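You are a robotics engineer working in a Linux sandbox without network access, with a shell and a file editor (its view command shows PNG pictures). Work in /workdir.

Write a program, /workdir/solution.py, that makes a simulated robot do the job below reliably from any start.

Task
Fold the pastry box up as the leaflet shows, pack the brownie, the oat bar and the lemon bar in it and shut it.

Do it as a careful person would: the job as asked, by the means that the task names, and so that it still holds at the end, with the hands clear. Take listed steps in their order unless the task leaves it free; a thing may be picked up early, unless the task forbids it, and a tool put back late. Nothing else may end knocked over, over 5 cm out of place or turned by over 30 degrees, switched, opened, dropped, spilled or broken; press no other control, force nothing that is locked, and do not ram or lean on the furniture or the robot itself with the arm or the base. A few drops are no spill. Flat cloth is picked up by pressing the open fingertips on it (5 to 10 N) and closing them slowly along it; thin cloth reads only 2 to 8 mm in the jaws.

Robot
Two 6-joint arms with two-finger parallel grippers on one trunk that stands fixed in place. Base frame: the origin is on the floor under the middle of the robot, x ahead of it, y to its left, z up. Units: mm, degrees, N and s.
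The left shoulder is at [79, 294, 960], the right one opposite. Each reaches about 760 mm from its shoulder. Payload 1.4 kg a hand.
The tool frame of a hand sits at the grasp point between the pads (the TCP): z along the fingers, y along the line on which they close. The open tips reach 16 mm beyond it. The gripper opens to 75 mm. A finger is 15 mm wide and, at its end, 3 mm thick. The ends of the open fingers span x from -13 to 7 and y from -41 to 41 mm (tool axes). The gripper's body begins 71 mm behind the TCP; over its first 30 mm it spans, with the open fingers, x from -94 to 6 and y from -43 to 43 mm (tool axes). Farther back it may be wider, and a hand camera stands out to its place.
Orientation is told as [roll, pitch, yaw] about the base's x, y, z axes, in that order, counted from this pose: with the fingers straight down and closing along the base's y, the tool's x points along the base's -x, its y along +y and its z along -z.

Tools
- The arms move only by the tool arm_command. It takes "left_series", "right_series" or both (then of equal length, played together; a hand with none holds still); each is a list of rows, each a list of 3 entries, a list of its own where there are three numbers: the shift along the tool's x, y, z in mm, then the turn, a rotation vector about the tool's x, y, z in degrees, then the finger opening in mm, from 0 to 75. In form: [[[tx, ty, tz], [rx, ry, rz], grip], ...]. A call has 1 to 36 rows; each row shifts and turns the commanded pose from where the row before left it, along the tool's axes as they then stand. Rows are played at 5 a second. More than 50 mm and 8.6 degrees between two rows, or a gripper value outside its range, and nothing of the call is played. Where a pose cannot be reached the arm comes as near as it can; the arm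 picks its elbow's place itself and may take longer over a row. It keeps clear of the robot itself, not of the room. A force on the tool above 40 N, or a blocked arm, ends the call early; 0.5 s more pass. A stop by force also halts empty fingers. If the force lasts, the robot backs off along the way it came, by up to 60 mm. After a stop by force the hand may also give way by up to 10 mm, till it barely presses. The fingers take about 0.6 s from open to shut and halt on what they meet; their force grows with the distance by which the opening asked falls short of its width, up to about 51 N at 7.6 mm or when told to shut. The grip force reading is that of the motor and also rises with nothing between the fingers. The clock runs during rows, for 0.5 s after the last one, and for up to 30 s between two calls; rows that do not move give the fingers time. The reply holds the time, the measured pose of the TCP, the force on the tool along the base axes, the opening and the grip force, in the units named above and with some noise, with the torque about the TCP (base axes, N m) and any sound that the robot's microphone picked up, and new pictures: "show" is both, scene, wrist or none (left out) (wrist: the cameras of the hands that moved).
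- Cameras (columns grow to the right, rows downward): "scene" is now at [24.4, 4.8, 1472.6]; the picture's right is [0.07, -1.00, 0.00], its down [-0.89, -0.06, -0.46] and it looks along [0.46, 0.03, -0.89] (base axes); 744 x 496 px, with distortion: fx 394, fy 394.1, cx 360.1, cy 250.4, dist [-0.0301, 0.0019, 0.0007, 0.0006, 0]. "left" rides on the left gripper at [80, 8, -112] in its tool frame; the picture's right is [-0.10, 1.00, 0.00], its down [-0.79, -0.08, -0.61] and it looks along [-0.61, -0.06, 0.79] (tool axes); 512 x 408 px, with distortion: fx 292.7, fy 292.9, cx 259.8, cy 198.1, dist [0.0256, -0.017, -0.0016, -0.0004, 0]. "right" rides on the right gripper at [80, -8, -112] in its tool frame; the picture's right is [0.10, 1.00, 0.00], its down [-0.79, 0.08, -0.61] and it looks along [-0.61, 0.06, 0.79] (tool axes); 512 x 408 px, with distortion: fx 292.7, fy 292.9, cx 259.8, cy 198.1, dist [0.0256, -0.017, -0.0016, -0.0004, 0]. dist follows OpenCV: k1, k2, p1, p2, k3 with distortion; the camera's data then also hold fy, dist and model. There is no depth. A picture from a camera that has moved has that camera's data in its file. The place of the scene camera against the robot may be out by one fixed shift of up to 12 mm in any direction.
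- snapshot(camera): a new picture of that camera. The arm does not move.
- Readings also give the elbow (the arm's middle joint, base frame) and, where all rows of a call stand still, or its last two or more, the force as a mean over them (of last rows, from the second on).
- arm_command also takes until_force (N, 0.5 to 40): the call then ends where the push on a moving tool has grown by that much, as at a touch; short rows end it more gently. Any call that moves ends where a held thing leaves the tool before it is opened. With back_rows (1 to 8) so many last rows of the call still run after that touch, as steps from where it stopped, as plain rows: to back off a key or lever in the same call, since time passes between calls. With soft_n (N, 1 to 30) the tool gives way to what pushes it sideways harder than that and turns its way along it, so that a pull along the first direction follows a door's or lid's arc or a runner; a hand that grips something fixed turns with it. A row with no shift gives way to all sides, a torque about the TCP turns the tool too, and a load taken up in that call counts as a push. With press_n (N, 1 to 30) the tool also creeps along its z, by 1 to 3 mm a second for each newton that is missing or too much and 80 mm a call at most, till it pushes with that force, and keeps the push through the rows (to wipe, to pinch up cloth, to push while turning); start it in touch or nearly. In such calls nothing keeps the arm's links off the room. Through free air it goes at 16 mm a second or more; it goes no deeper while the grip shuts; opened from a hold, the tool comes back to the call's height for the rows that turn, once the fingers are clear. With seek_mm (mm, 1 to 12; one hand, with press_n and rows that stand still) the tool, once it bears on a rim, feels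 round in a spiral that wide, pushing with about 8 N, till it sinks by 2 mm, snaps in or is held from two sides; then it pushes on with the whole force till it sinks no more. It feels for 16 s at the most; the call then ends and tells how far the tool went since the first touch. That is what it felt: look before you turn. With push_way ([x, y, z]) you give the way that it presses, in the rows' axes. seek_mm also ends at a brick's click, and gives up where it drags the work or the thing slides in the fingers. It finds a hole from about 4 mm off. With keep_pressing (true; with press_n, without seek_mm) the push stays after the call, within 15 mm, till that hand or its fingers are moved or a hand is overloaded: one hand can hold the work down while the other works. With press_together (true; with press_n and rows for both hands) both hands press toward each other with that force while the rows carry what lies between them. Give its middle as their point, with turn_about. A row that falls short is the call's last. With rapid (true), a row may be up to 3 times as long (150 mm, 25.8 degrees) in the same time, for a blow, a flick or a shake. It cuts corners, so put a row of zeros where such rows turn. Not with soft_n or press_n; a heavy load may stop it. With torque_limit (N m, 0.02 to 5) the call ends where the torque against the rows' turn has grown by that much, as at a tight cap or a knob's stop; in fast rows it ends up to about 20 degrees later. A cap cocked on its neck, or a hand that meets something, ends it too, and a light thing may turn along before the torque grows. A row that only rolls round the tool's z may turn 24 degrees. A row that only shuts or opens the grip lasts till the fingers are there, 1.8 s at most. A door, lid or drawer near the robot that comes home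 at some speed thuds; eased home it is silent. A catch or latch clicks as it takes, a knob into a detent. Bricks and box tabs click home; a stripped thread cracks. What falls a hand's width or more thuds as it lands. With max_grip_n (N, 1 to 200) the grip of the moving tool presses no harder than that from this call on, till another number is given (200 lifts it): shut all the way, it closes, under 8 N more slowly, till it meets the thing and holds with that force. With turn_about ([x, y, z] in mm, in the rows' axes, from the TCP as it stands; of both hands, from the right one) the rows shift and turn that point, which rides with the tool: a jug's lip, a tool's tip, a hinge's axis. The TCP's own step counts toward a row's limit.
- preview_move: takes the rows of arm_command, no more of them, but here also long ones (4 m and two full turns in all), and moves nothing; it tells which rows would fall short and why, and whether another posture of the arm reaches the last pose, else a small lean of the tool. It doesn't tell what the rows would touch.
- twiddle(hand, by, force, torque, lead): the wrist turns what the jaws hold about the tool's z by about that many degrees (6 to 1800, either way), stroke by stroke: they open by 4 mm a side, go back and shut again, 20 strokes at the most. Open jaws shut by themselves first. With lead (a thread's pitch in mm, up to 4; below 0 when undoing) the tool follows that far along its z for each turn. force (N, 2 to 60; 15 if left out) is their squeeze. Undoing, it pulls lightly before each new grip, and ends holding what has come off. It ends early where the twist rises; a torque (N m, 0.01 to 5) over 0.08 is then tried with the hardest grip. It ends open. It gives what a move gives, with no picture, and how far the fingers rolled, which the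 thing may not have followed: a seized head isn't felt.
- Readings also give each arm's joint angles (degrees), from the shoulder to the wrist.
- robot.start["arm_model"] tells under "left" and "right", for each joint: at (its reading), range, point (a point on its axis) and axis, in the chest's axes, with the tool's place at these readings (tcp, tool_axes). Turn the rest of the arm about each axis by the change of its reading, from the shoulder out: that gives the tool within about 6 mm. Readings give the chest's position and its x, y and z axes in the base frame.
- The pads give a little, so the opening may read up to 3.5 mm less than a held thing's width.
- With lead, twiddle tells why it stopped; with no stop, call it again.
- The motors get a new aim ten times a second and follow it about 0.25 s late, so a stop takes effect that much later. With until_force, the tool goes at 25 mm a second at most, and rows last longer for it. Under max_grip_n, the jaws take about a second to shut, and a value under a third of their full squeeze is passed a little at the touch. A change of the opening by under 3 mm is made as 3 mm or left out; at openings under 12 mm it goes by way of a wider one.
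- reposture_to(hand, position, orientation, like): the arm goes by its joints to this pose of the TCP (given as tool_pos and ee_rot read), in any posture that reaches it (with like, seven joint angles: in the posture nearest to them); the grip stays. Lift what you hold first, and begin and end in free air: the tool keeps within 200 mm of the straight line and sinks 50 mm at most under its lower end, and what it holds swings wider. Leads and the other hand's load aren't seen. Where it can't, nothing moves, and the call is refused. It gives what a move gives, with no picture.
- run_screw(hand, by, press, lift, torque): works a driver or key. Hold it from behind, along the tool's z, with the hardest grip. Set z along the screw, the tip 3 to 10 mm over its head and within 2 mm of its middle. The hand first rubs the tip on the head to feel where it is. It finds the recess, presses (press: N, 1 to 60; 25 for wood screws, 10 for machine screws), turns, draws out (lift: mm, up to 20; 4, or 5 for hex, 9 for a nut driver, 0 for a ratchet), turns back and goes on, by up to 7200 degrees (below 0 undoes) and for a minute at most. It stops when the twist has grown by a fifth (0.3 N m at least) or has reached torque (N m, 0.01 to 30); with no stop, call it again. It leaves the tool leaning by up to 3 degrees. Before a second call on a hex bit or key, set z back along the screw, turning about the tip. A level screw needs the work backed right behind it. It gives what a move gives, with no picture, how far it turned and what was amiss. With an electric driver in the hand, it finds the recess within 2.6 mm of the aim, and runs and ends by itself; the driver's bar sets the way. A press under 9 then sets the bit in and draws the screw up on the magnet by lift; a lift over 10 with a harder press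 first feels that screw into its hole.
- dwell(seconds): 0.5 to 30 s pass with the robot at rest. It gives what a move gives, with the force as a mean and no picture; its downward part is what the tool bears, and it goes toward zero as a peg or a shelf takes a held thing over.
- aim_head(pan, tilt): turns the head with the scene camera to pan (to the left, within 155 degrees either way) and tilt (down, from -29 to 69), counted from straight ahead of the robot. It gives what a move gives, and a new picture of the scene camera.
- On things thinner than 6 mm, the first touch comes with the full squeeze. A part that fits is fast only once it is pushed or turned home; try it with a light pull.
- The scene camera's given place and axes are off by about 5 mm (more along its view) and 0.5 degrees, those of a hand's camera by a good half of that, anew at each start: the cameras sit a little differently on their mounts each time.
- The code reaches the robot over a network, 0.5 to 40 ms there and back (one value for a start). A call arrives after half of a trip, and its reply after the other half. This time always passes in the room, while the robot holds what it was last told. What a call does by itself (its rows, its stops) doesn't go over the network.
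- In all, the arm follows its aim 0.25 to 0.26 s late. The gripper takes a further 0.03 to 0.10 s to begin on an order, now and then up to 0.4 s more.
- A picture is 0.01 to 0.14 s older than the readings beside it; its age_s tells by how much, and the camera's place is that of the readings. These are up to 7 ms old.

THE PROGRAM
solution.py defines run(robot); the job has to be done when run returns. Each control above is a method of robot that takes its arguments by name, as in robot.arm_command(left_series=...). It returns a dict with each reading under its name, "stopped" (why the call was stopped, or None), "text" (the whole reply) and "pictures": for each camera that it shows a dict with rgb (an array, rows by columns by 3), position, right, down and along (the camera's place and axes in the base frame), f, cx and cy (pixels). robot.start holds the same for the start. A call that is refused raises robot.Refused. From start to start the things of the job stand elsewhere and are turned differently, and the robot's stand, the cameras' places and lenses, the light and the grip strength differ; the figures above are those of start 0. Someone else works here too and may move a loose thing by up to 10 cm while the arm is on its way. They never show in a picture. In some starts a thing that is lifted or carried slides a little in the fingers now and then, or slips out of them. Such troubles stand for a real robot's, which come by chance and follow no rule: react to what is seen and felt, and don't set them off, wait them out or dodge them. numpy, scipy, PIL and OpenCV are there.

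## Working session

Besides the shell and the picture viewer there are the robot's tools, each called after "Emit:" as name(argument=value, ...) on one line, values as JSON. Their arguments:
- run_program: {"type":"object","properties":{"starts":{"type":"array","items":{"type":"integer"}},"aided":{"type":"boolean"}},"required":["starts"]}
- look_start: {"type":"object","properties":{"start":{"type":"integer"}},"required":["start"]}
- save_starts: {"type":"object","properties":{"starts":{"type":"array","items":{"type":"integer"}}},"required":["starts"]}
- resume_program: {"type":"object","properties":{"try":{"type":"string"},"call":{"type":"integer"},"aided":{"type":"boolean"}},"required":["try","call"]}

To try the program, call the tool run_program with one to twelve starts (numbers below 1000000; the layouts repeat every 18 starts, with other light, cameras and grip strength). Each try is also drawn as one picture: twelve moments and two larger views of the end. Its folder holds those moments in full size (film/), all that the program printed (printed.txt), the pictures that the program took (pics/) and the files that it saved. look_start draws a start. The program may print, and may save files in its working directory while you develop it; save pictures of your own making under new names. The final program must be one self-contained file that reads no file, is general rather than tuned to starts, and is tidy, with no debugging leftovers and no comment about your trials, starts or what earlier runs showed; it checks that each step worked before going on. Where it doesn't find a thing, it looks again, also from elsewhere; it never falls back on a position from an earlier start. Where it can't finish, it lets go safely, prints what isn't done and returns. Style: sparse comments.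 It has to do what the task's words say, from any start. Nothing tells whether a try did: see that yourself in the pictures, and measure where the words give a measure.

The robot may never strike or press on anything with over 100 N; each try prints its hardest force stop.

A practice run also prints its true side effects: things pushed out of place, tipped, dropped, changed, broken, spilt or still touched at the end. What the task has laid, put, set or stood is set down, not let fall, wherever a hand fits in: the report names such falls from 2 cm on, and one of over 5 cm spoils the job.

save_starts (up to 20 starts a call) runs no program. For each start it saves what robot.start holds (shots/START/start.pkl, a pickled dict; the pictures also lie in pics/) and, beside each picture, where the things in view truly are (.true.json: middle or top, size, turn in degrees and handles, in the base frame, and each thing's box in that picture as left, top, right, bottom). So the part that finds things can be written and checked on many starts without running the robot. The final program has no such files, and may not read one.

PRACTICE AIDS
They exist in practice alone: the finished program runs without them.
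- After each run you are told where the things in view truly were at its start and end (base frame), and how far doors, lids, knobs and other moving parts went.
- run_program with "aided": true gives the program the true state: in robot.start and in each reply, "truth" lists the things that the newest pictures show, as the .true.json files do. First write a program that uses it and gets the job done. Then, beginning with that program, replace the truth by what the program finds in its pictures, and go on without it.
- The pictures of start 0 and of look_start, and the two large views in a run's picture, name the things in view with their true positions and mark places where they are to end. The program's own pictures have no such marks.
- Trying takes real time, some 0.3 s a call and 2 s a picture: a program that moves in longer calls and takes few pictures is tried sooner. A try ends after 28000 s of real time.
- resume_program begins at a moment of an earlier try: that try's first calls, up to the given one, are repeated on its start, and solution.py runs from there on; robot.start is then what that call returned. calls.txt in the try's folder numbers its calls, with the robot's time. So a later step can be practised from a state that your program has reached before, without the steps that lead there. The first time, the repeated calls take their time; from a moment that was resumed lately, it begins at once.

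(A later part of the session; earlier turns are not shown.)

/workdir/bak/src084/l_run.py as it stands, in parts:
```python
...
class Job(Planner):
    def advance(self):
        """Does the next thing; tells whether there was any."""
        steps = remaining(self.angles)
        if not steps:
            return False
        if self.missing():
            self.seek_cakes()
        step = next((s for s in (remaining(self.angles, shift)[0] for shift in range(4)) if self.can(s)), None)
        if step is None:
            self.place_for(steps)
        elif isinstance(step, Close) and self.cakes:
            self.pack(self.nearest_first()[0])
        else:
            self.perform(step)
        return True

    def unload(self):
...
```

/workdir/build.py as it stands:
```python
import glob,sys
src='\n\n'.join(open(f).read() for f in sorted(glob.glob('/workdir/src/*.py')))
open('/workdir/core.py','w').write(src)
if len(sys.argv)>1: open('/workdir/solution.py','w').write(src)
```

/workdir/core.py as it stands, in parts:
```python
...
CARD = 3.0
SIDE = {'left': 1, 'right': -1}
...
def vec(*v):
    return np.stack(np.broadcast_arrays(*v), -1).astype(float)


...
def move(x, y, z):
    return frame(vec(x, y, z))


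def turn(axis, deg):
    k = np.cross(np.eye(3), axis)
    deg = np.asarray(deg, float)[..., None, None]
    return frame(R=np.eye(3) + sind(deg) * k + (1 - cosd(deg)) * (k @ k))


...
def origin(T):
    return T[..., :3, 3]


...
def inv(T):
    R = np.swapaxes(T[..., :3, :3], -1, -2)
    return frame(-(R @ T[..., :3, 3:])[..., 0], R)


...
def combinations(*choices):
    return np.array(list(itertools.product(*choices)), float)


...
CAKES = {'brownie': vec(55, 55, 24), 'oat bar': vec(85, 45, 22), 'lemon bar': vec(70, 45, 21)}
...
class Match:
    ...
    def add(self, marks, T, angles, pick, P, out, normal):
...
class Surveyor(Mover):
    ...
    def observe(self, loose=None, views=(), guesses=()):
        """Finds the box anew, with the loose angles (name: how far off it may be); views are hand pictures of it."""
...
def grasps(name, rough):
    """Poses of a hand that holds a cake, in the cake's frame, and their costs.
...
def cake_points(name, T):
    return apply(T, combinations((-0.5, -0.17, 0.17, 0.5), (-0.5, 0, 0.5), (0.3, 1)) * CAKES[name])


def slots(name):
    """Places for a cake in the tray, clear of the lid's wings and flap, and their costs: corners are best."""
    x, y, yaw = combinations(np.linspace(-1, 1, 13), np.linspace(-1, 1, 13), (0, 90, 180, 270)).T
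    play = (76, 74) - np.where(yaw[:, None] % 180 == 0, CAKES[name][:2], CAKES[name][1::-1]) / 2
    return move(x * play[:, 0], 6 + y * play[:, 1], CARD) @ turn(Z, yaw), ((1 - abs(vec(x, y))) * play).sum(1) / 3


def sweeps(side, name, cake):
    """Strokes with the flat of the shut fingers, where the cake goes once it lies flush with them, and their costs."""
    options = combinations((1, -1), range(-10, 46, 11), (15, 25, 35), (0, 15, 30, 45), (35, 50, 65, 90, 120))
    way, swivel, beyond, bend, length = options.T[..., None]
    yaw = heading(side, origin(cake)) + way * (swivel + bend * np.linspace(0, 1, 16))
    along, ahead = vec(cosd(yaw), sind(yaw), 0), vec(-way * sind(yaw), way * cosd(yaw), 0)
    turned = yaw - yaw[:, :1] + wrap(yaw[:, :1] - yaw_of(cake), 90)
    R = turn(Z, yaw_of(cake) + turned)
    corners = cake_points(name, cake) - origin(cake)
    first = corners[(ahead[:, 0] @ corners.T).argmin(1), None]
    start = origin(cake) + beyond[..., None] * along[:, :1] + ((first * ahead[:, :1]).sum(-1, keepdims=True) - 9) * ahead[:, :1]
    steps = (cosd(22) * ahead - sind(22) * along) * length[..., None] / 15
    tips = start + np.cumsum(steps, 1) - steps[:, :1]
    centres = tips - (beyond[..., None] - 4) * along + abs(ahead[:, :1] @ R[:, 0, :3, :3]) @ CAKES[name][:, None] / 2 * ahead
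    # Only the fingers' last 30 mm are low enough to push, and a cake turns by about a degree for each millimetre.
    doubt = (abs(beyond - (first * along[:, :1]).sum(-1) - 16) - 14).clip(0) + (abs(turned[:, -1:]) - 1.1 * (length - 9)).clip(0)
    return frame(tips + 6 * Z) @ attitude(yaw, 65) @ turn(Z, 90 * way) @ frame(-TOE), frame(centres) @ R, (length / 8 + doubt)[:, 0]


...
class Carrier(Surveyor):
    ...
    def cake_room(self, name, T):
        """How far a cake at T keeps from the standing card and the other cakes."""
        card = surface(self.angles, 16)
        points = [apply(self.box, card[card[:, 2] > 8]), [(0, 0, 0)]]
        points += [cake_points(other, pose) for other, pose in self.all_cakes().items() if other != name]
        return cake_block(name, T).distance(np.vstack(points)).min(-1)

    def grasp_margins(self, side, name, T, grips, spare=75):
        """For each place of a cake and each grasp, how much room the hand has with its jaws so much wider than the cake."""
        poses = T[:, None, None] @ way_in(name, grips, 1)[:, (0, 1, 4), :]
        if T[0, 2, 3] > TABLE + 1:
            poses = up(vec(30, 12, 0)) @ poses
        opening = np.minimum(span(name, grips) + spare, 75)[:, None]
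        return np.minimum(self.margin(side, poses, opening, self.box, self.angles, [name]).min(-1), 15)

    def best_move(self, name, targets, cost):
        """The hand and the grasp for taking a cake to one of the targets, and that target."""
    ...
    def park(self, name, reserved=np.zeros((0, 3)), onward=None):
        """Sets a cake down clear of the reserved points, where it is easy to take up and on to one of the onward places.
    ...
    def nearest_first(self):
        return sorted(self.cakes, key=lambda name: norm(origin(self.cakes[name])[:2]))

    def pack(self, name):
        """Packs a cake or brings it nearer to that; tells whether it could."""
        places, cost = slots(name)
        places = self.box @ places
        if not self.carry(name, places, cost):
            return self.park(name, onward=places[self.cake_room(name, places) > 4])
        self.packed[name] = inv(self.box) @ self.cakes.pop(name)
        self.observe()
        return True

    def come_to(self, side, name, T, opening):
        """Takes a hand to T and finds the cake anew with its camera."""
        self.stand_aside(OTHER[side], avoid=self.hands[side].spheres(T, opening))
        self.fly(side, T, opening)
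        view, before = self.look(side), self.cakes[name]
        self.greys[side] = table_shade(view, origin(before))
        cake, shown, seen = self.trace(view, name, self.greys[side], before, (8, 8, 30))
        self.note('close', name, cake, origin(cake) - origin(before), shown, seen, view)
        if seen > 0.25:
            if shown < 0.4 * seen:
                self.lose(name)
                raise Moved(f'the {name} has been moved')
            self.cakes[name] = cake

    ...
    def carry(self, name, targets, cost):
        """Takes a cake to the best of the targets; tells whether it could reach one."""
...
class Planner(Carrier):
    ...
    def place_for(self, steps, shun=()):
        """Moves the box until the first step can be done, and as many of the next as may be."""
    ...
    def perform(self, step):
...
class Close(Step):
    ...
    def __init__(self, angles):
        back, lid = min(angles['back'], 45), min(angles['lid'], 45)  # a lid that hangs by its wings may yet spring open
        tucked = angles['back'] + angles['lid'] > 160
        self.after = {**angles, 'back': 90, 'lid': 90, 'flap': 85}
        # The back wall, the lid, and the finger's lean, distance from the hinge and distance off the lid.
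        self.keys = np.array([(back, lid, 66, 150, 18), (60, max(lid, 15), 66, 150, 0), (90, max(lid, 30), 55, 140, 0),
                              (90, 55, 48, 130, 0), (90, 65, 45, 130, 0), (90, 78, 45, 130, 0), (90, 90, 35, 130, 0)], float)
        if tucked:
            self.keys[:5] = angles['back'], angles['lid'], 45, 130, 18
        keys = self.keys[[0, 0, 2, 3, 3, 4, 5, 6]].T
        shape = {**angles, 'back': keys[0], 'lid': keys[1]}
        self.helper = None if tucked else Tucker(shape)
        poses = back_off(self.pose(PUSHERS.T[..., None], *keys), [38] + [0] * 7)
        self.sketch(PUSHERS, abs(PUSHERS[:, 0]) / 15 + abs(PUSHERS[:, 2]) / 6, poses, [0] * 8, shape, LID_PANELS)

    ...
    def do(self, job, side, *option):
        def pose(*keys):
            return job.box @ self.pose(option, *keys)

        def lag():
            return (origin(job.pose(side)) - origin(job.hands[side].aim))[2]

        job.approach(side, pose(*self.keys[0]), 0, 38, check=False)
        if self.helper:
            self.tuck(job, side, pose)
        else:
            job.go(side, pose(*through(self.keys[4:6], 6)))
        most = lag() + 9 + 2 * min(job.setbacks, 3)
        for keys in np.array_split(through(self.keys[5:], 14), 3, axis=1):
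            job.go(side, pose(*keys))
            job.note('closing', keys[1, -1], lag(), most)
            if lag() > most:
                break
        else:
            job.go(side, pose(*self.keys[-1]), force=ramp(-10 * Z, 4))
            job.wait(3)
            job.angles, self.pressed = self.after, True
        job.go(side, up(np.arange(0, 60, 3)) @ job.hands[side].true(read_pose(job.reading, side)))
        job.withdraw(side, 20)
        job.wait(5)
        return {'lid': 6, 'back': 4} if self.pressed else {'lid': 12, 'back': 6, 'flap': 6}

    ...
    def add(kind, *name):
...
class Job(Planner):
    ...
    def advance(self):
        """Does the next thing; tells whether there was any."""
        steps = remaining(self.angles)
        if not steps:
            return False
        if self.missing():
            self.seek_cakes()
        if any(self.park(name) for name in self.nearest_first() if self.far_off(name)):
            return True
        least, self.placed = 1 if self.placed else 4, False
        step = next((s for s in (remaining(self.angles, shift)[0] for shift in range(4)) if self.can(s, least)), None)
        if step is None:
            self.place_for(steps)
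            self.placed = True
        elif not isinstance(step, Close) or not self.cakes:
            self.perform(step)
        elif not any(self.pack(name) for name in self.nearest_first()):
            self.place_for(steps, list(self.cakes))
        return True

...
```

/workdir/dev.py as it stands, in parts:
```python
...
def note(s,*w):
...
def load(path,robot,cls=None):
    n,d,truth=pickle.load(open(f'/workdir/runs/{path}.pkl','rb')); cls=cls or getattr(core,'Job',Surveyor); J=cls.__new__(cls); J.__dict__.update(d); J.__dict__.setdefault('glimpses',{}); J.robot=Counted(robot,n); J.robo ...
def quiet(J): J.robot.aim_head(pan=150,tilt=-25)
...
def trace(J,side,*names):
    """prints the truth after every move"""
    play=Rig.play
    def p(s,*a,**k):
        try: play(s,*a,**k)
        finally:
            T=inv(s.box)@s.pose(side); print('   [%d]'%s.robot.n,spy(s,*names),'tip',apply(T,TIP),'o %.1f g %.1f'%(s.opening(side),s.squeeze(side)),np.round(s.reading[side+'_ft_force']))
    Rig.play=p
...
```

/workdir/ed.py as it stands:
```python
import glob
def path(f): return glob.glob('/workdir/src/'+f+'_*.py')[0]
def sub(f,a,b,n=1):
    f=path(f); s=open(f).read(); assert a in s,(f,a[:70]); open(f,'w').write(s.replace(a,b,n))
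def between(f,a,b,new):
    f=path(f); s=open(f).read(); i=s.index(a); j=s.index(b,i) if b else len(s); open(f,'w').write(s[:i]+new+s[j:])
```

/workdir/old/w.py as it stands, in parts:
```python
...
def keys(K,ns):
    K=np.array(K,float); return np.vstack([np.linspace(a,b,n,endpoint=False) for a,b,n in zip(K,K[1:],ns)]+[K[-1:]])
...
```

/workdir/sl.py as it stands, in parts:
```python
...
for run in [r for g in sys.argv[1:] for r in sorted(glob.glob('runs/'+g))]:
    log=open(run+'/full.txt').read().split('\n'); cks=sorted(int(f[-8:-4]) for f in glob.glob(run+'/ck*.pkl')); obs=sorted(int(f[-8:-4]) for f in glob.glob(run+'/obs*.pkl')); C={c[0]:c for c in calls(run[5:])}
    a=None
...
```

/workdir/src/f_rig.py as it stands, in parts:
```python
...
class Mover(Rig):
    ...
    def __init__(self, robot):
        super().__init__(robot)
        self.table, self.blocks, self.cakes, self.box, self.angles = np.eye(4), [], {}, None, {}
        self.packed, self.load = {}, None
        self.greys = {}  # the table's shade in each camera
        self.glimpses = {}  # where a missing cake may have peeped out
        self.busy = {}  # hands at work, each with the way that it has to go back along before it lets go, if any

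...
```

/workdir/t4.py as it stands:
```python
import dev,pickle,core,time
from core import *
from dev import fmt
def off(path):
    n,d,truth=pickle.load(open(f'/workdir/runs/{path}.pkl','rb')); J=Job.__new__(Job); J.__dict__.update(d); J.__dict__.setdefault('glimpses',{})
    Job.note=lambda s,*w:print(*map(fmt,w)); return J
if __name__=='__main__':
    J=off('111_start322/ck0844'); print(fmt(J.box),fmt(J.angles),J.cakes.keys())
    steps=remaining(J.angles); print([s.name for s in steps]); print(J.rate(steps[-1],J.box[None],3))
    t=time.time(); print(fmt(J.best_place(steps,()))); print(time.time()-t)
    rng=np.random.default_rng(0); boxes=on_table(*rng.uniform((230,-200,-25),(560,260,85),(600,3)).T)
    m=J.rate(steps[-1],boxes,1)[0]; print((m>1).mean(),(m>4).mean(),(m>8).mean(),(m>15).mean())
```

```bash
cd /workdir && cat > e1.py <<'EOF'
from ed import *
sub('k',"""            self.keys[:5] = angles['back'], angles['lid'], 45, 130, 18
""","""            self.keys[:6] = vec(angles['back'], angles['lid'], 45, 130, [18] * 5 + [0])
""")
sub('k',"most = lag() + 9 + 2 * min(job.setbacks, 3)","most = lag() + (6 if job.setbacks else 4.5)")
sub('k',"""            if lag() > most:
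                break
""","""            if lag() > most:  # something is in the way
                break
""")
between('h','def slots(name):','def sweeps(','''def half_extent(name, T):
    return abs(T[..., :2, :2]) @ CAKES[name][:2] / 2


def slots(name):
    """Places for a cake in the tray and their costs: best toward a corner, but well clear of the lid's wings and flap."""
    x, y, yaw = combinations(np.linspace(-1, 1, 13), np.linspace(-1, 1, 13), (0, 90, 180, 270)).T
    play = (76, 74) - half_extent(name, turn(Z, yaw))
    across, along = ((1 - abs(vec(x, y))) * play).T
    return move(3 + x * play[:, 0], 6 + y * play[:, 1], CARD) @ turn(Z, yaw), (across + along) / 3 + 2 * (7 - across).clip(0)


''')
between('h','    def pack(self, name):','    def come_to(','''    def open_slots(self, name):
        """The slots that a hand can put a cake in, if it holds it right, and their costs."""
        places, cost = slots(name)
        free = self.cake_room(name, self.box @ places) > 4
        if free.any():
            grips = grasps(name, False)[0][:5]
            free[free] = np.max([self.grasp_margins(side, name, self.box @ places[free], grips, 12) for side in SIDE], (0, 2)) > 0
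        free = free.reshape(-1, 2, 2).any((1, 2) if len(set(CAKES[name][:2])) == 1 else 1, keepdims=True) * np.ones((2, 2), bool)
        return places[free.ravel()], cost[free.ravel()]

    def best_slots(self, name):
        """The open slots that leave room for the cakes still to come, and their costs."""
        places, cost = self.open_slots(name)
        for other in set(self.cakes) - {name}:
            later, _ = self.open_slots(other)
            gaps = abs(origin(places)[:, None] - origin(later))[..., :2] - half_extent(name, places)[:, None] - half_extent(other, later)
            room = np.minimum(gaps.max(-1), self.cake_room(other, self.box @ later)).max(1, initial=0)
            enough = room >= min(13, room.max(initial=0) - 2)
            places, cost = places[enough], (cost + (19 - room).clip(0))[enough]
        return self.box @ places, cost

    def pack(self, name):
        """Packs a cake or brings it nearer to that; tells whether it could."""
        places, cost = self.best_slots(name)
        if not self.carry(name, places, cost):
            return self.park(name, onward=places)
        self.packed[name] = inv(self.box) @ self.cakes.pop(name)
        self.observe()
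        return True

    def tidy(self):
        """Shifts a packed cake that lies where a wing or the flap comes down; tells whether it did."""
        for name in set(self.packed) - self.tidied:
            T, shown, seen = self.trace(self.last_view, name, self.greys['scene'], self.box @ self.packed[name], (5, 5, 10))
            x, y, _ = cake_points(name, inv(self.box) @ T).T
            self.note('tidy', name, x.min(), x.max(), y.min(), shown, seen)
            if shown > 0.45 and max(abs(x).max(), -y.min()) > 82:
                self.tidied.add(name)
                self.cakes[name] = T
                del self.packed[name]
                try:
                    shifted = self.carry(name, *self.best_slots(name))
                finally:
                    if name in self.cakes and not self.load:
                        self.packed[name] = inv(self.box) @ self.cakes.pop(name)
                if shifted:
                    self.observe()
                    return True
        return False

''')
sub('f',"        self.packed, self.load = {}, None\n","        self.packed, self.tidied, self.load = {}, set(), None\n")
sub('l',"""        elif not isinstance(step, Close) or not self.cakes:
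            self.perform(step)
        elif not any(self.pack(name) for name in self.nearest_first()):
            self.place_for(steps, list(self.cakes))
""","""        elif isinstance(step, Close) and self.cakes:
            if not any(self.pack(name) for name in self.nearest_first()):
                self.place_for(steps, list(self.cakes))
        elif not (isinstance(step, Close) and self.tidy()):
            self.perform(step)
""")
EOF
python3 e1.py && python3 build.py && sed -i "s/J.__dict__.setdefault('glimpses',{});/J.__dict__.setdefault('glimpses',{}); J.__dict__.setdefault('tidied',set());/" dev.py t4.py; sed -n '/def cake_gap/,/def arm_margin/p' src/f_rig.py; sed -n '/^def combinations/,/^$/p;/^def cake_block/,/^$/p' src/*.py; cat t2.py | head -70
```

```text
    def cake_gap(self, P, radii, but=None):
        cakes = self.all_cakes() if but else self.cakes
        gaps = [(cake_block(name, T).distance(P) - radii).min(-1) for name, T in cakes.items() if name != but]
        return np.min(gaps + [np.full(P.shape[:-2], 999)], 0)

    def margin(self, side, T, opening=0, box=None, angles=None, touch=(), other=None, tips=False):
        """How much room an arm has. Its fingers may meet the panels or the cake in touch, its very tips all panels."""
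        hand = self.hands[side]
        q = hand.joints(T)
        read = q - hand.bend(q)
        panels = {} if box is None else {name: box @ pose for name, pose in unfold(angles).items()
                                         if (apply(pose, PANELS[name].outline)[..., 2] > 8).any() or (origin(box)[..., 2] > TABLE + 5).any()}
        shape = np.broadcast_shapes(q.shape[:-1], np.shape(opening), *(p.shape[:-2] for p in panels.values()),
                                    () if other is None else other.shape[:-2])
        margin = np.broadcast_to(3 * (slack(read) - 2), shape).copy()
        ok = margin > -20
        margin[~ok] -= 60

        def each(a, axes):
            return np.broadcast_to(a, shape + np.shape(a)[np.ndim(a) - axes:])[ok]

        if not ok.any():
            return margin
        S = apply(hand.base, arm_spheres(side, each(q, 1), each(opening, 0)))
        believed = arm_spheres(side, each(read, 1), each(opening, 0))
        cake = next((name for name in touch if name in CAKES), None)
        first = 0 if tips else TIPS
        gaps = [margin[ok], self.room_gap(S, RADII) - (0 if cake and not tips else 8), 2 * self.cake_gap(S, RADII, cake) - 4,
                3 * (S[:, FINGERS:, 2] - RADII[FINGERS:] - TABLE - CARD).min(1)]
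        if tips:
            gaps.append(1.5 * (S[:, :FINGERS, 2] - RADII[:FINGERS] - TABLE - CARD).min(1))
        elif not cake:
            gaps.append(np.where(S[:, :2, 2] < TABLE + 9, self.inland(S[:, :2]) - 6, 999).min(1))
        for block, P, spare in ((CHEST, S, 3), (CHEST, believed, 11), (NECK, believed, 15), (SHOULDERS[side], believed, 15)):
            gaps.append(2 * ((block.distance(P[:, :-3]) - RADII[:-3]).min(1) - spare))
        for name, pose in panels.items():
            start = FINGERS if name in touch else first
            block = Block(each(pose, 2), PANELS[name].low, PANELS[name].high)
            gaps.append((1.5 if tips else 3) * (block.distance(S[:, start:-4]) - RADII[start:-4]).min(1))
        if other is not None:
            gaps.append(arm_gap(S, each(other, 2)) - ARMS_APART)
        margin[ok] = np.min(gaps, 0)
        return margin

    def arm_margin(self, side, T):
def combinations(*choices):
    return np.array(list(itertools.product(*choices)), float)

def cake_block(name, T):
    return Block(T, CAKES[name] * (-0.5, -0.5, 0), CAKES[name] * (0.5, 0.5, 1))
# ---------------------------------------------------------------- pictures

from fake import *
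import traceback
for lay in map(int,sys.argv[1:]):
    J=make(lay,Job); t=time.time(); print('layout',lay,fmt(J.box)); n=0
    for i in range(60):
        try:
            pickle.dump((J.box,J.angles,J.cakes,J.packed,J.robot.T,{k:h.grip for k,h in J.hands.items()}),open('dry/%d_%d.pkl'%(lay,i),'wb'))
            if not J.advance(): print('DONE'); break
            J.setbacks=0
        except Failed as e:
            print('FAILED',i,e,[f.name for f in traceback.extract_tb(e.__traceback__)][2:]); n+=1; J.setbacks+=1; J.busy={}; J.load=None
            if n>3: break
    print('time',round(time.time()-t),'calls',J.robot.n,'rows',J.robot.rows)
```

```bash
cd /workdir && cat > e1.py <<'EOF'
from ed import *
between('h',"            grips = grasps(name, False)[0][:5]","    def best_slots","""            grips, _ = grasps(name, False)
            free[free] = np.max([self.grasp_margins(side, name, self.box @ places[free], grips, 12) for side in SIDE], (0, 2)) > 0
        return places[free], cost[free]

""")
sub('h',"for other in set(self.cakes) - {name}:","for other in sorted(set(self.cakes) - {name}):")
sub('h',"for name in set(self.packed) - self.tidied:","for name in sorted(set(self.packed) - self.tidied):")
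sub('h',"return self.park(name, onward=places)","return len(places) > 0 and self.park(name, onward=places)")
EOF
python3 e1.py && python3 build.py && cat fake.py | head -70 && cat > t9.py <<'EOF'
import dev,pickle,sys,glob,time
from core import *
from dev import unpack_view,fmt
from t4 import off
for run in (sorted(glob.glob('runs/123_*'))+sorted(glob.glob('runs/111_*')))[int(sys.argv[1])::2]:
    cks=[(f,pickle.load(open(f,'rb'))[1]) for f in sorted(glob.glob(run+'/ck*.pkl'))[-12:]]
    cks=[f for f,d in cks if not d['packed'] and d['angles'].get('flap',0)>45 and d['angles'].get('back',0)>22 and not d['angles'].get('grips') and len(d['cakes'])==3]
    if not cks: continue
    J=off(cks[-1][5:-4]); out=''; t=time.time()
    for name in J.nearest_first():
        places,cost=J.best_slots(name); m=J.best_move(name,places,cost)
        if not len(places): out+=' | %s NONE'%name; break
        T=m[2] if m else places[cost.argmin()]
        P=J.packed[name]=inv(J.box)@T; del J.cakes[name]; c=cake_points(name,P)
        out+=' | %s%s x %3.0f..%3.0f y %3.0f..%3.0f r%2.0f n%3d'%(name[0],' ' if m else '!',c[:,0].min(),c[:,0].max(),c[:,1].min(),c[:,1].max(),J.cake_room(name,T),len(places))
    print(run[9:].replace('start',''),out,'%.0fs'%(time.time()-t),flush=True)
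EOF
export OMP_NUM_THREADS=1; (timeout 400 python3 t9.py 0 > t9a.txt 2>&1 &) ; timeout 400 python3 t9.py 1 > t9b.txt 2>&1; sleep 15; cat t9a.txt t9b.txt
```

```text
# kinematic stand-in for the robot: checks planning and reach on all layouts
import sys,pickle,time,core
from core import *
import dev
from dev import fmt
class Fake:
    class Refused(Exception): pass
    def __init__(s):
        s.start=pickle.load(open('/workdir/shots/0/start.pkl','rb')); s.r=dict(s.start); s.T={k:read_pose(s.start,k) for k in SIDE}; s.n=0; s.rows=0; s.held={}; s.put('left',tip_at(vec(250,380,950),15)); s.put('right',tip_at(vec(200,-170,950),43)); s.start=dict(s.r)
    def put(s,k,T):
        s.T[k]=T; s.r[k+'_tool_pos']=origin(T); s.r[k+'_ee_rot']=Rotation.from_matrix((T@DOWN)[:3,:3]).as_euler('xyz',degrees=True); s.r['stopped']=None
    def arm_command(s,**a):
        s.n+=1
        for k in SIDE:
            for t,r,g in a.get(k+'_series',[]):
                s.put(k,s.T[k]@nudge(np.r_[t,r])); s.r[k+'_opening']=max(g,s.held.get(k,2.5)); s.r[k+'_gripper_force']=10; s.r[k+'_ft_force']=[0,0,14]; s.rows+=1
                sl=slack(joints_for(k,s.T[k]))
                if sl<0: print('   !! limit',k,round(sl,1),joints_for(k,s.T[k]))
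        s.r['heard']='click, click'; return dict(s.r)
    def dwell(s,seconds): s.n+=1; return dict(s.r)
def make(layout,cls,verbose=True):
    L=pickle.load(open('/workdir/layouts.pkl','rb'))[layout]
    class F(cls):
        def observe(s,loose=None,views=(),guesses=()): s.clear_view(apply(s.box,surface(s.angles,60)))
        def make_sure(s,side): pass
        calibrated_at=None
        def look(s,c): return None
        def follow(s): pass
        def take_aim(s,side): pass
        def look_below(s,T): pass
        def narrow(s,side,o): s.set_grip(side,o)
        def has_come_to(s,*a): return True
        def come_to(s,side,name,T,o): s.stand_aside(OTHER[side],avoid=s.hands[side].spheres(T,o)); s.fly(side,T,o); s.robot.held={side:CAKES[name][1]} if o else {}
        def lose(s,name): pass
        def seek_cakes(s): pass
        def set_down(s,*a,**k): cls.set_down(s,*a,**k); s.robot.held={}
        def approach(s,side,T,opening,*a,**k): s.robot.held[side]=9 if a==(45,) and opening==30 else 2.5; cls.approach(s,side,T,opening,*a,**k)
        def note(s,*w):
            if verbose and w[0] not in ('pinched','squeezed','clamped','turned','pressed','lifted','wall','gripped','lowered','closing','seated','rubbed'): print(' ',*map(fmt,w),flush=True)
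    J=F(Fake()); J.box,J.table,J.leaflet,J.cakes=L['box'],L['table'],L['leaflet'],dict(L['cakes']); J.blocks=furniture(J.table)+[leaflet_block(J.leaflet)]; J.eye=frame((24,5,1472))
    for h in J.hands.values(): h.lens=np.eye(4)
    return J
Hand.leaning=lambda s,T,force,point: T+0*frame(force)
_seat=Seat.do
def seat(s,job,*a):
    try: _seat(s,job,*a)
    except Failed as e:
        if 'missed the top' not in str(e): raise
    job.angles=s.after; return {}
Seat.do=seat
def state(lay,i,verbose=True):
    J=make(lay,Job,verbose); J.box,J.angles,J.cakes,J.packed,T,g=pickle.load(open('/workdir/dry/%d_%d.pkl'%(lay,i),'rb'))
    for k in SIDE: J.robot.put(k,T[k]); J.hands[k].command=T[k]; J.hands[k].grip=g[k]; J.robot.r[k+'_opening']=g[k]
    J.reading=dict(J.robot.r); return J
1013  | o  x -55..-10 y  -5.. 80 r15 n372 | b  x  16.. 71 y -60.. -5 r20 n116 | l  x  16.. 61 y  10.. 80 r15 n 16 9s
1022  | l  x -55..-10 y  10.. 80 r15 n426 | b  x -57.. -2 y -68..-13 r22 n 76 | o! x  16.. 61 y -68.. 17 r18 n 54 12s
1024  | o  x -55..-10 y -68.. 17 r23 n378 | b  x  16.. 71 y -60.. -5 r20 n156 | l  x   2.. 72 y  18.. 63 r12 n 42 8s
1027  | b  x -57.. -2 y -68..-13 r22 n548 | o  x  16.. 61 y  -5.. 80 r15 n120 | l  x -55..-10 y   3.. 73 r16 n 36 10s
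1031  | o  x -55..-10 y -68.. 17 r23 n372 | b! x -65..-10 y  25.. 80 r 8 n148 | l  x   2.. 72 y -59..-14 r12 n114 7s
306  | o  x -55..-10 y  -5.. 80 r15 n376 | l  x   2.. 72 y -59..-14 r16 n 76 | b  x   8.. 63 y   9.. 64 r18 n 44 9s
312  | b  x -57.. -2 y  25.. 80 r17 n548 | l  x -55..-10 y -68..  2 r23 n 34 | o  x  16.. 61 y -68.. 17 r20 n 54 7s
319  | b  x -65..-10 y -60.. -5 r26 n544 | o  x -23.. 62 y  26.. 71 r23 n156 | l  x   2.. 72 y -59..-14 r12 n 34 7s
1015  | o  x -55..-10 y -68.. 17 r23 n378 | b  x  16.. 71 y -60.. -5 r20 n156 | l  x  16.. 61 y  10.. 80 r15 n 42 10s
1020  | b  x -65..-10 y -60.. -5 r26 n544 | o  x -23.. 62 y  26.. 71 r23 n156 | l  x  16.. 61 y -68..  2 r23 n 34 5s
1023  | o  x -55..-10 y -68.. 17 r23 n378 | b  x  16.. 71 y -60.. -5 r20 n156 | l  x  16.. 61 y  10.. 80 r15 n 42 11s
1025  | b  x  16.. 71 y -60.. -5 r20 n552 | o  x -17.. 68 y  26.. 71 r24 n172 | l  x -55..-10 y -68..  2 r23 n 52 9s
1028  | o  x -55..-10 y  -5.. 80 r15 n372 | l  x   2.. 72 y -59..-14 r16 n 72 | b  x  16.. 71 y  10.. 65 r20 n 36 6s
1033  | o  x -55..-10 y -68.. 17 r23 n372 | b  x  -0.. 55 y  25.. 80 r13 n148 | l! x   2.. 72 y -59..-14 r12 n 30 8s
307  | o  x -55..-10 y -68.. 17 r23 n374 | b  x  16.. 71 y -60.. -5 r20 n148 | l  x   2.. 72 y  18.. 63 r12 n 38 12s
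310  | l  x -55..-10 y  10.. 80 r15 n422 | b  x -57.. -2 y -68..-13 r22 n 68 | o  x  -6.. 79 y  18.. 63 r 4 n 50 8s
313  | o  x -55..-10 y -68.. 17 r23 n372 | b  x  -0.. 55 y  25.. 80 r13 n148 | l  x  16.. 61 y -68..  2 r23 n 30 11s
316  | b  x -57.. -2 y -68..-13 r22 n544 | l! x -64..-19 y  10.. 80 r14 n 50 | o  x  16.. 61 y  -5.. 80 r15 n 64 11s
330  | b  x -57.. -2 y  25.. 80 r15 n544 | o  x  16.. 61 y -68.. 17 r20 n110 | l  x -55..-10 y -68..  2 r23 n 36 10s
```

```bash
cd /workdir && ls && cat solution.py | head -40 && diff -r src bak/src124 | head -300
```

```text
__pycache__
bak
boot.py
build.py
ck
core.py
core_old.py
cs.py
cv.py
dev.py
devsol.py
dry
dry.sh
e1.py
e2.py
ed.py
fake.py
final.py
flanks.pkl
held.pkl
layouts.pkl
lg.py
log.pkl
mklay.py
mont.py
off.py
old
ov.py
pic.py
pic2.py
pics
pq.sh
pr.sh
probe_out.pkl
pz.sh
rakes.pkl
runs
sh.sh
shots
sig.py
sl.py
solution.py
src
start0
strip.py
t1.py
t2.py
t3.py
t4.py
t5.py
t6.py
t7.py
t8.py
t9.py
t9.txt
t9a.txt
t9b.txt
tabs
tips.py
tr.py
v
why.py
z.py
import sys; sys.path.insert(0,'/workdir')
from boot import *
def run(robot):
    J=boot(robot,'125_start1049/ck0225',813,(11.5,0))
    trace(J,'left',*LID_PANELS)
    side='left'
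    J.go(side, up(np.arange(0, 60, 3)) @ J.pose(side)); J.withdraw(side,20); J.wait(5)
    J.angles.update({'back':37,'lid':8,'flap':77.5,'near wing':88,'far wing':88})
    J.doing=step=Close(J.angles)
    J.observe({'lid': 12, 'back': 6, 'flap': 6},[J.look(side)],step.guesses)
    go_on(J,3,Failed('x'))
diff -r src/f_rig.py bak/src124/f_rig.py
218c218
<         self.packed, self.tidied, self.load = {}, set(), None
---
>         self.packed, self.load = {}, None
diff -r src/g_survey.py bak/src124/g_survey.py
247,251c247,249
<     def has_come_to(self, guesses, loose):
<         """In the middle of a step: whether the box is in one of the ways in which it should be by now."""
<         view = self.look('scene')
<         fits = [fit_box([view], self.box, {**self.angles, **guess}, loose, (4, 4, 1), (12, 8, 5, 3, 3)) for guess in guesses]
<         box, _, agree, expected = max(fits, key=lambda found: found[2])
---
>     def has_come_to(self, changes, loose):
>         """In the middle of a step: whether the box is as it should be by now."""
>         box, _, agree, expected = fit_box([self.look('scene')], self.box, {**self.angles, **changes}, loose, (4, 4, 1), (12, 8, 5, 3, 3))
diff -r src/h_cakes.py bak/src124/h_cakes.py
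56,59d55
< def half_extent(name, T):
<     return abs(T[..., :2, :2]) @ CAKES[name][:2] / 2
< 
< 
61c57
<     """Places for a cake in the tray and their costs: best toward a corner, but well clear of the lid's wings and flap."""
---
>     """Places for a cake in the tray, clear of the lid's wings and flap, and their costs: corners are best."""
63,65c59,60
<     play = (76, 74) - half_extent(name, turn(Z, yaw))
<     across, along = ((1 - abs(vec(x, y))) * play).T
<     return move(3 + x * play[:, 0], 6 + y * play[:, 1], CARD) @ turn(Z, yaw), (across + along) / 3 + 2 * (7 - across).clip(0)
---
>     play = (76, 74) - np.where(yaw[:, None] % 180 == 0, CAKES[name][:2], CAKES[name][1::-1]) / 2
>     return move(x * play[:, 0], 6 + y * play[:, 1], CARD) @ turn(Z, yaw), ((1 - abs(vec(x, y))) * play).sum(1) / 3
175,194d169
<     def open_slots(self, name):
<         """The slots that a hand can put a cake in, if it holds it right, and their costs."""
<         places, cost = slots(name)
<         free = self.cake_room(name, self.box @ places) > 4
<         if free.any():
<             grips, _ = grasps(name, False)
<             free[free] = np.max([self.grasp_margins(side, name, self.box @ places[free], grips, 12) for side in SIDE], (0, 2)) > 0
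<         return places[free], cost[free]
< 
<     def best_slots(self, name):
<         """The open slots that leave room for the cakes still to come, and their costs."""
<         places, cost = self.open_slots(name)
<         for other in sorted(set(self.cakes) - {name}):
<             later, _ = self.open_slots(other)
<             gaps = abs(origin(places)[:, None] - origin(later))[..., :2] - half_extent(name, places)[:, None] - half_extent(other, later)
<             room = np.minimum(gaps.max(-1), self.cake_room(other, self.box @ later)).max(1, initial=0)
<             enough = room >= min(13, room.max(initial=0) - 2)
<             places, cost = places[enough], (cost + (19 - room).clip(0))[enough]
<         return self.box @ places, cost
< 
197c172,173
<         places, cost = self.best_slots(name)
---
>         places, cost = slots(name)
>         places = self.box @ places
199c175
<             return len(places) > 0 and self.park(name, onward=places)
---
>             return self.park(name, onward=places[self.cake_room(name, places) > 4])
203,222d178
< 
<     def tidy(self):
<         """Shifts a packed cake that lies where a wing or the flap comes down; tells whether it did."""
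<         for name in sorted(set(self.packed) - self.tidied):
<             T, shown, seen = self.trace(self.last_view, name, self.greys['scene'], self.box @ self.packed[name], (5, 5, 10))
<             x, y, _ = cake_points(name, inv(self.box) @ T).T
<             self.note('tidy', name, x.min(), x.max(), y.min(), shown, seen)
<             if shown > 0.45 and max(abs(x).max(), -y.min()) > 82:
<                 self.tidied.add(name)
<                 self.cakes[name] = T
<                 del self.packed[name]
<                 try:
<                     shifted = self.carry(name, *self.best_slots(name))
<                 finally:
<                     if name in self.cakes and not self.load:
<                         self.packed[name] = inv(self.box) @ self.cakes.pop(name)
<                 if shifted:
<                     self.observe()
<                     return True
<         return False
diff -r src/k_lid.py bak/src124/k_lid.py
162c162
<     """Pushes the lid over from behind while the helper tucks the flap in, unless that is in already, and presses it down."""
---
>     """Pushes the lid over from behind while the helper tucks the flap in, and presses it down."""
164c164
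<     guesses = [{'back': back, 'lid': lid} for back, lid in ((88, 90), (86, 74), (76, 54), (82, 32), (46, 46), (40, 20))]
---
>     guesses = [{'back': back, 'lid': lid} for back, lid in ((88, 90), (86, 68), (82, 32), (42, 45), (40, 20))]
167,168c167
<         back, lid = min(angles['back'], 45), min(angles['lid'], 45)  # a lid that hangs by its wings may yet spring open
<         tucked = angles['back'] + angles['lid'] > 160
---
>         back, lid = angles['back'], angles['lid']
171,174c170,171
<         self.keys = np.array([(back, lid, 66, 150, 18), (60, max(lid, 15), 66, 150, 0), (90, max(lid, 30), 55, 140, 0),
<                               (90, 55, 48, 130, 0), (90, 65, 45, 130, 0), (90, 78, 45, 130, 0), (90, 90, 35, 130, 0)], float)
<         if tucked:
<             self.keys[:6] = vec(angles['back'], angles['lid'], 45, 130, [18] * 5 + [0])
---
>         self.keys = np.array([(back, lid, 66, 150, 18), (max(back, 60), max(lid, 15), 66, 150, 0), (90, max(lid, 30), 55, 140, 0),
>                               (90, 55, 48, 130, 0), (90, 65, 45, 130, 0), (90, 78, 45, 130, 0), (90, 90, 35, 130, 0)])
177c174
<         self.helper = None if tucked else Tucker(shape)
---
>         self.helper = Tucker(shape)
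184c181
<     def tuck(self, job, side, pose):
---
>     def do(self, job, side, *option):
186a184,186
>         def pose(*keys):
>             return job.box @ self.pose(option, *keys)
> 
189a190,193
>         def lag():
>             return (origin(job.pose(side)) - origin(job.hands[side].aim))[2]
> 
>         job.approach(side, pose(*self.keys[0]), 0, 38, check=False)
191,192c195
<         # A lid that has been down before gives more easily than its back wall.
<         if not job.has_come_to(({'back': 90, 'lid': 55}, {'back': 84, 'lid': 64}), {'back': 2, 'lid': 3, 'flap': 3}):
---
>         if not job.has_come_to({'back': 90, 'lid': 55}, {'lid': 3, 'flap': 3}):
200,213c203
< 
<     def do(self, job, side, *option):
<         def pose(*keys):
<             return job.box @ self.pose(option, *keys)
< 
<         def lag():
<             return (origin(job.pose(side)) - origin(job.hands[side].aim))[2]
< 
<         job.approach(side, pose(*self.keys[0]), 0, 38, check=False)
<         if self.helper:
<             self.tuck(job, side, pose)
<         else:
<             job.go(side, pose(*through(self.keys[4:6], 6)))
<         most = lag() + (6 if job.setbacks else 4.5)
---
>         usual = lag()
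216,217c206,207
<             job.note('closing', keys[1, -1], lag(), most)
<             if lag() > most:  # something is in the way
---
>             job.note('closing', keys[1, -1], lag(), usual)
>             if lag() > usual + 4:
diff -r src/l_run.py bak/src124/l_run.py
24,27c24
<         elif isinstance(step, Close) and self.cakes:
<             if not any(self.pack(name) for name in self.nearest_first()):
<                 self.place_for(steps, list(self.cakes))
<         elif not (isinstance(step, Close) and self.tidy()):
---
>         elif not isinstance(step, Close) or not self.cakes:
28a26,27
>         elif not any(self.pack(name) for name in self.nearest_first()):
>             self.place_for(steps, list(self.cakes))
69c68
<             loose = {name: 12 for name in step.touch if name not in fixed and (name == step.name or name not in EARS + WINGS)}
---
>             loose = {name: 12 for name in step.touch if name not in fixed and (name == step.name or name not in EARS)}
```

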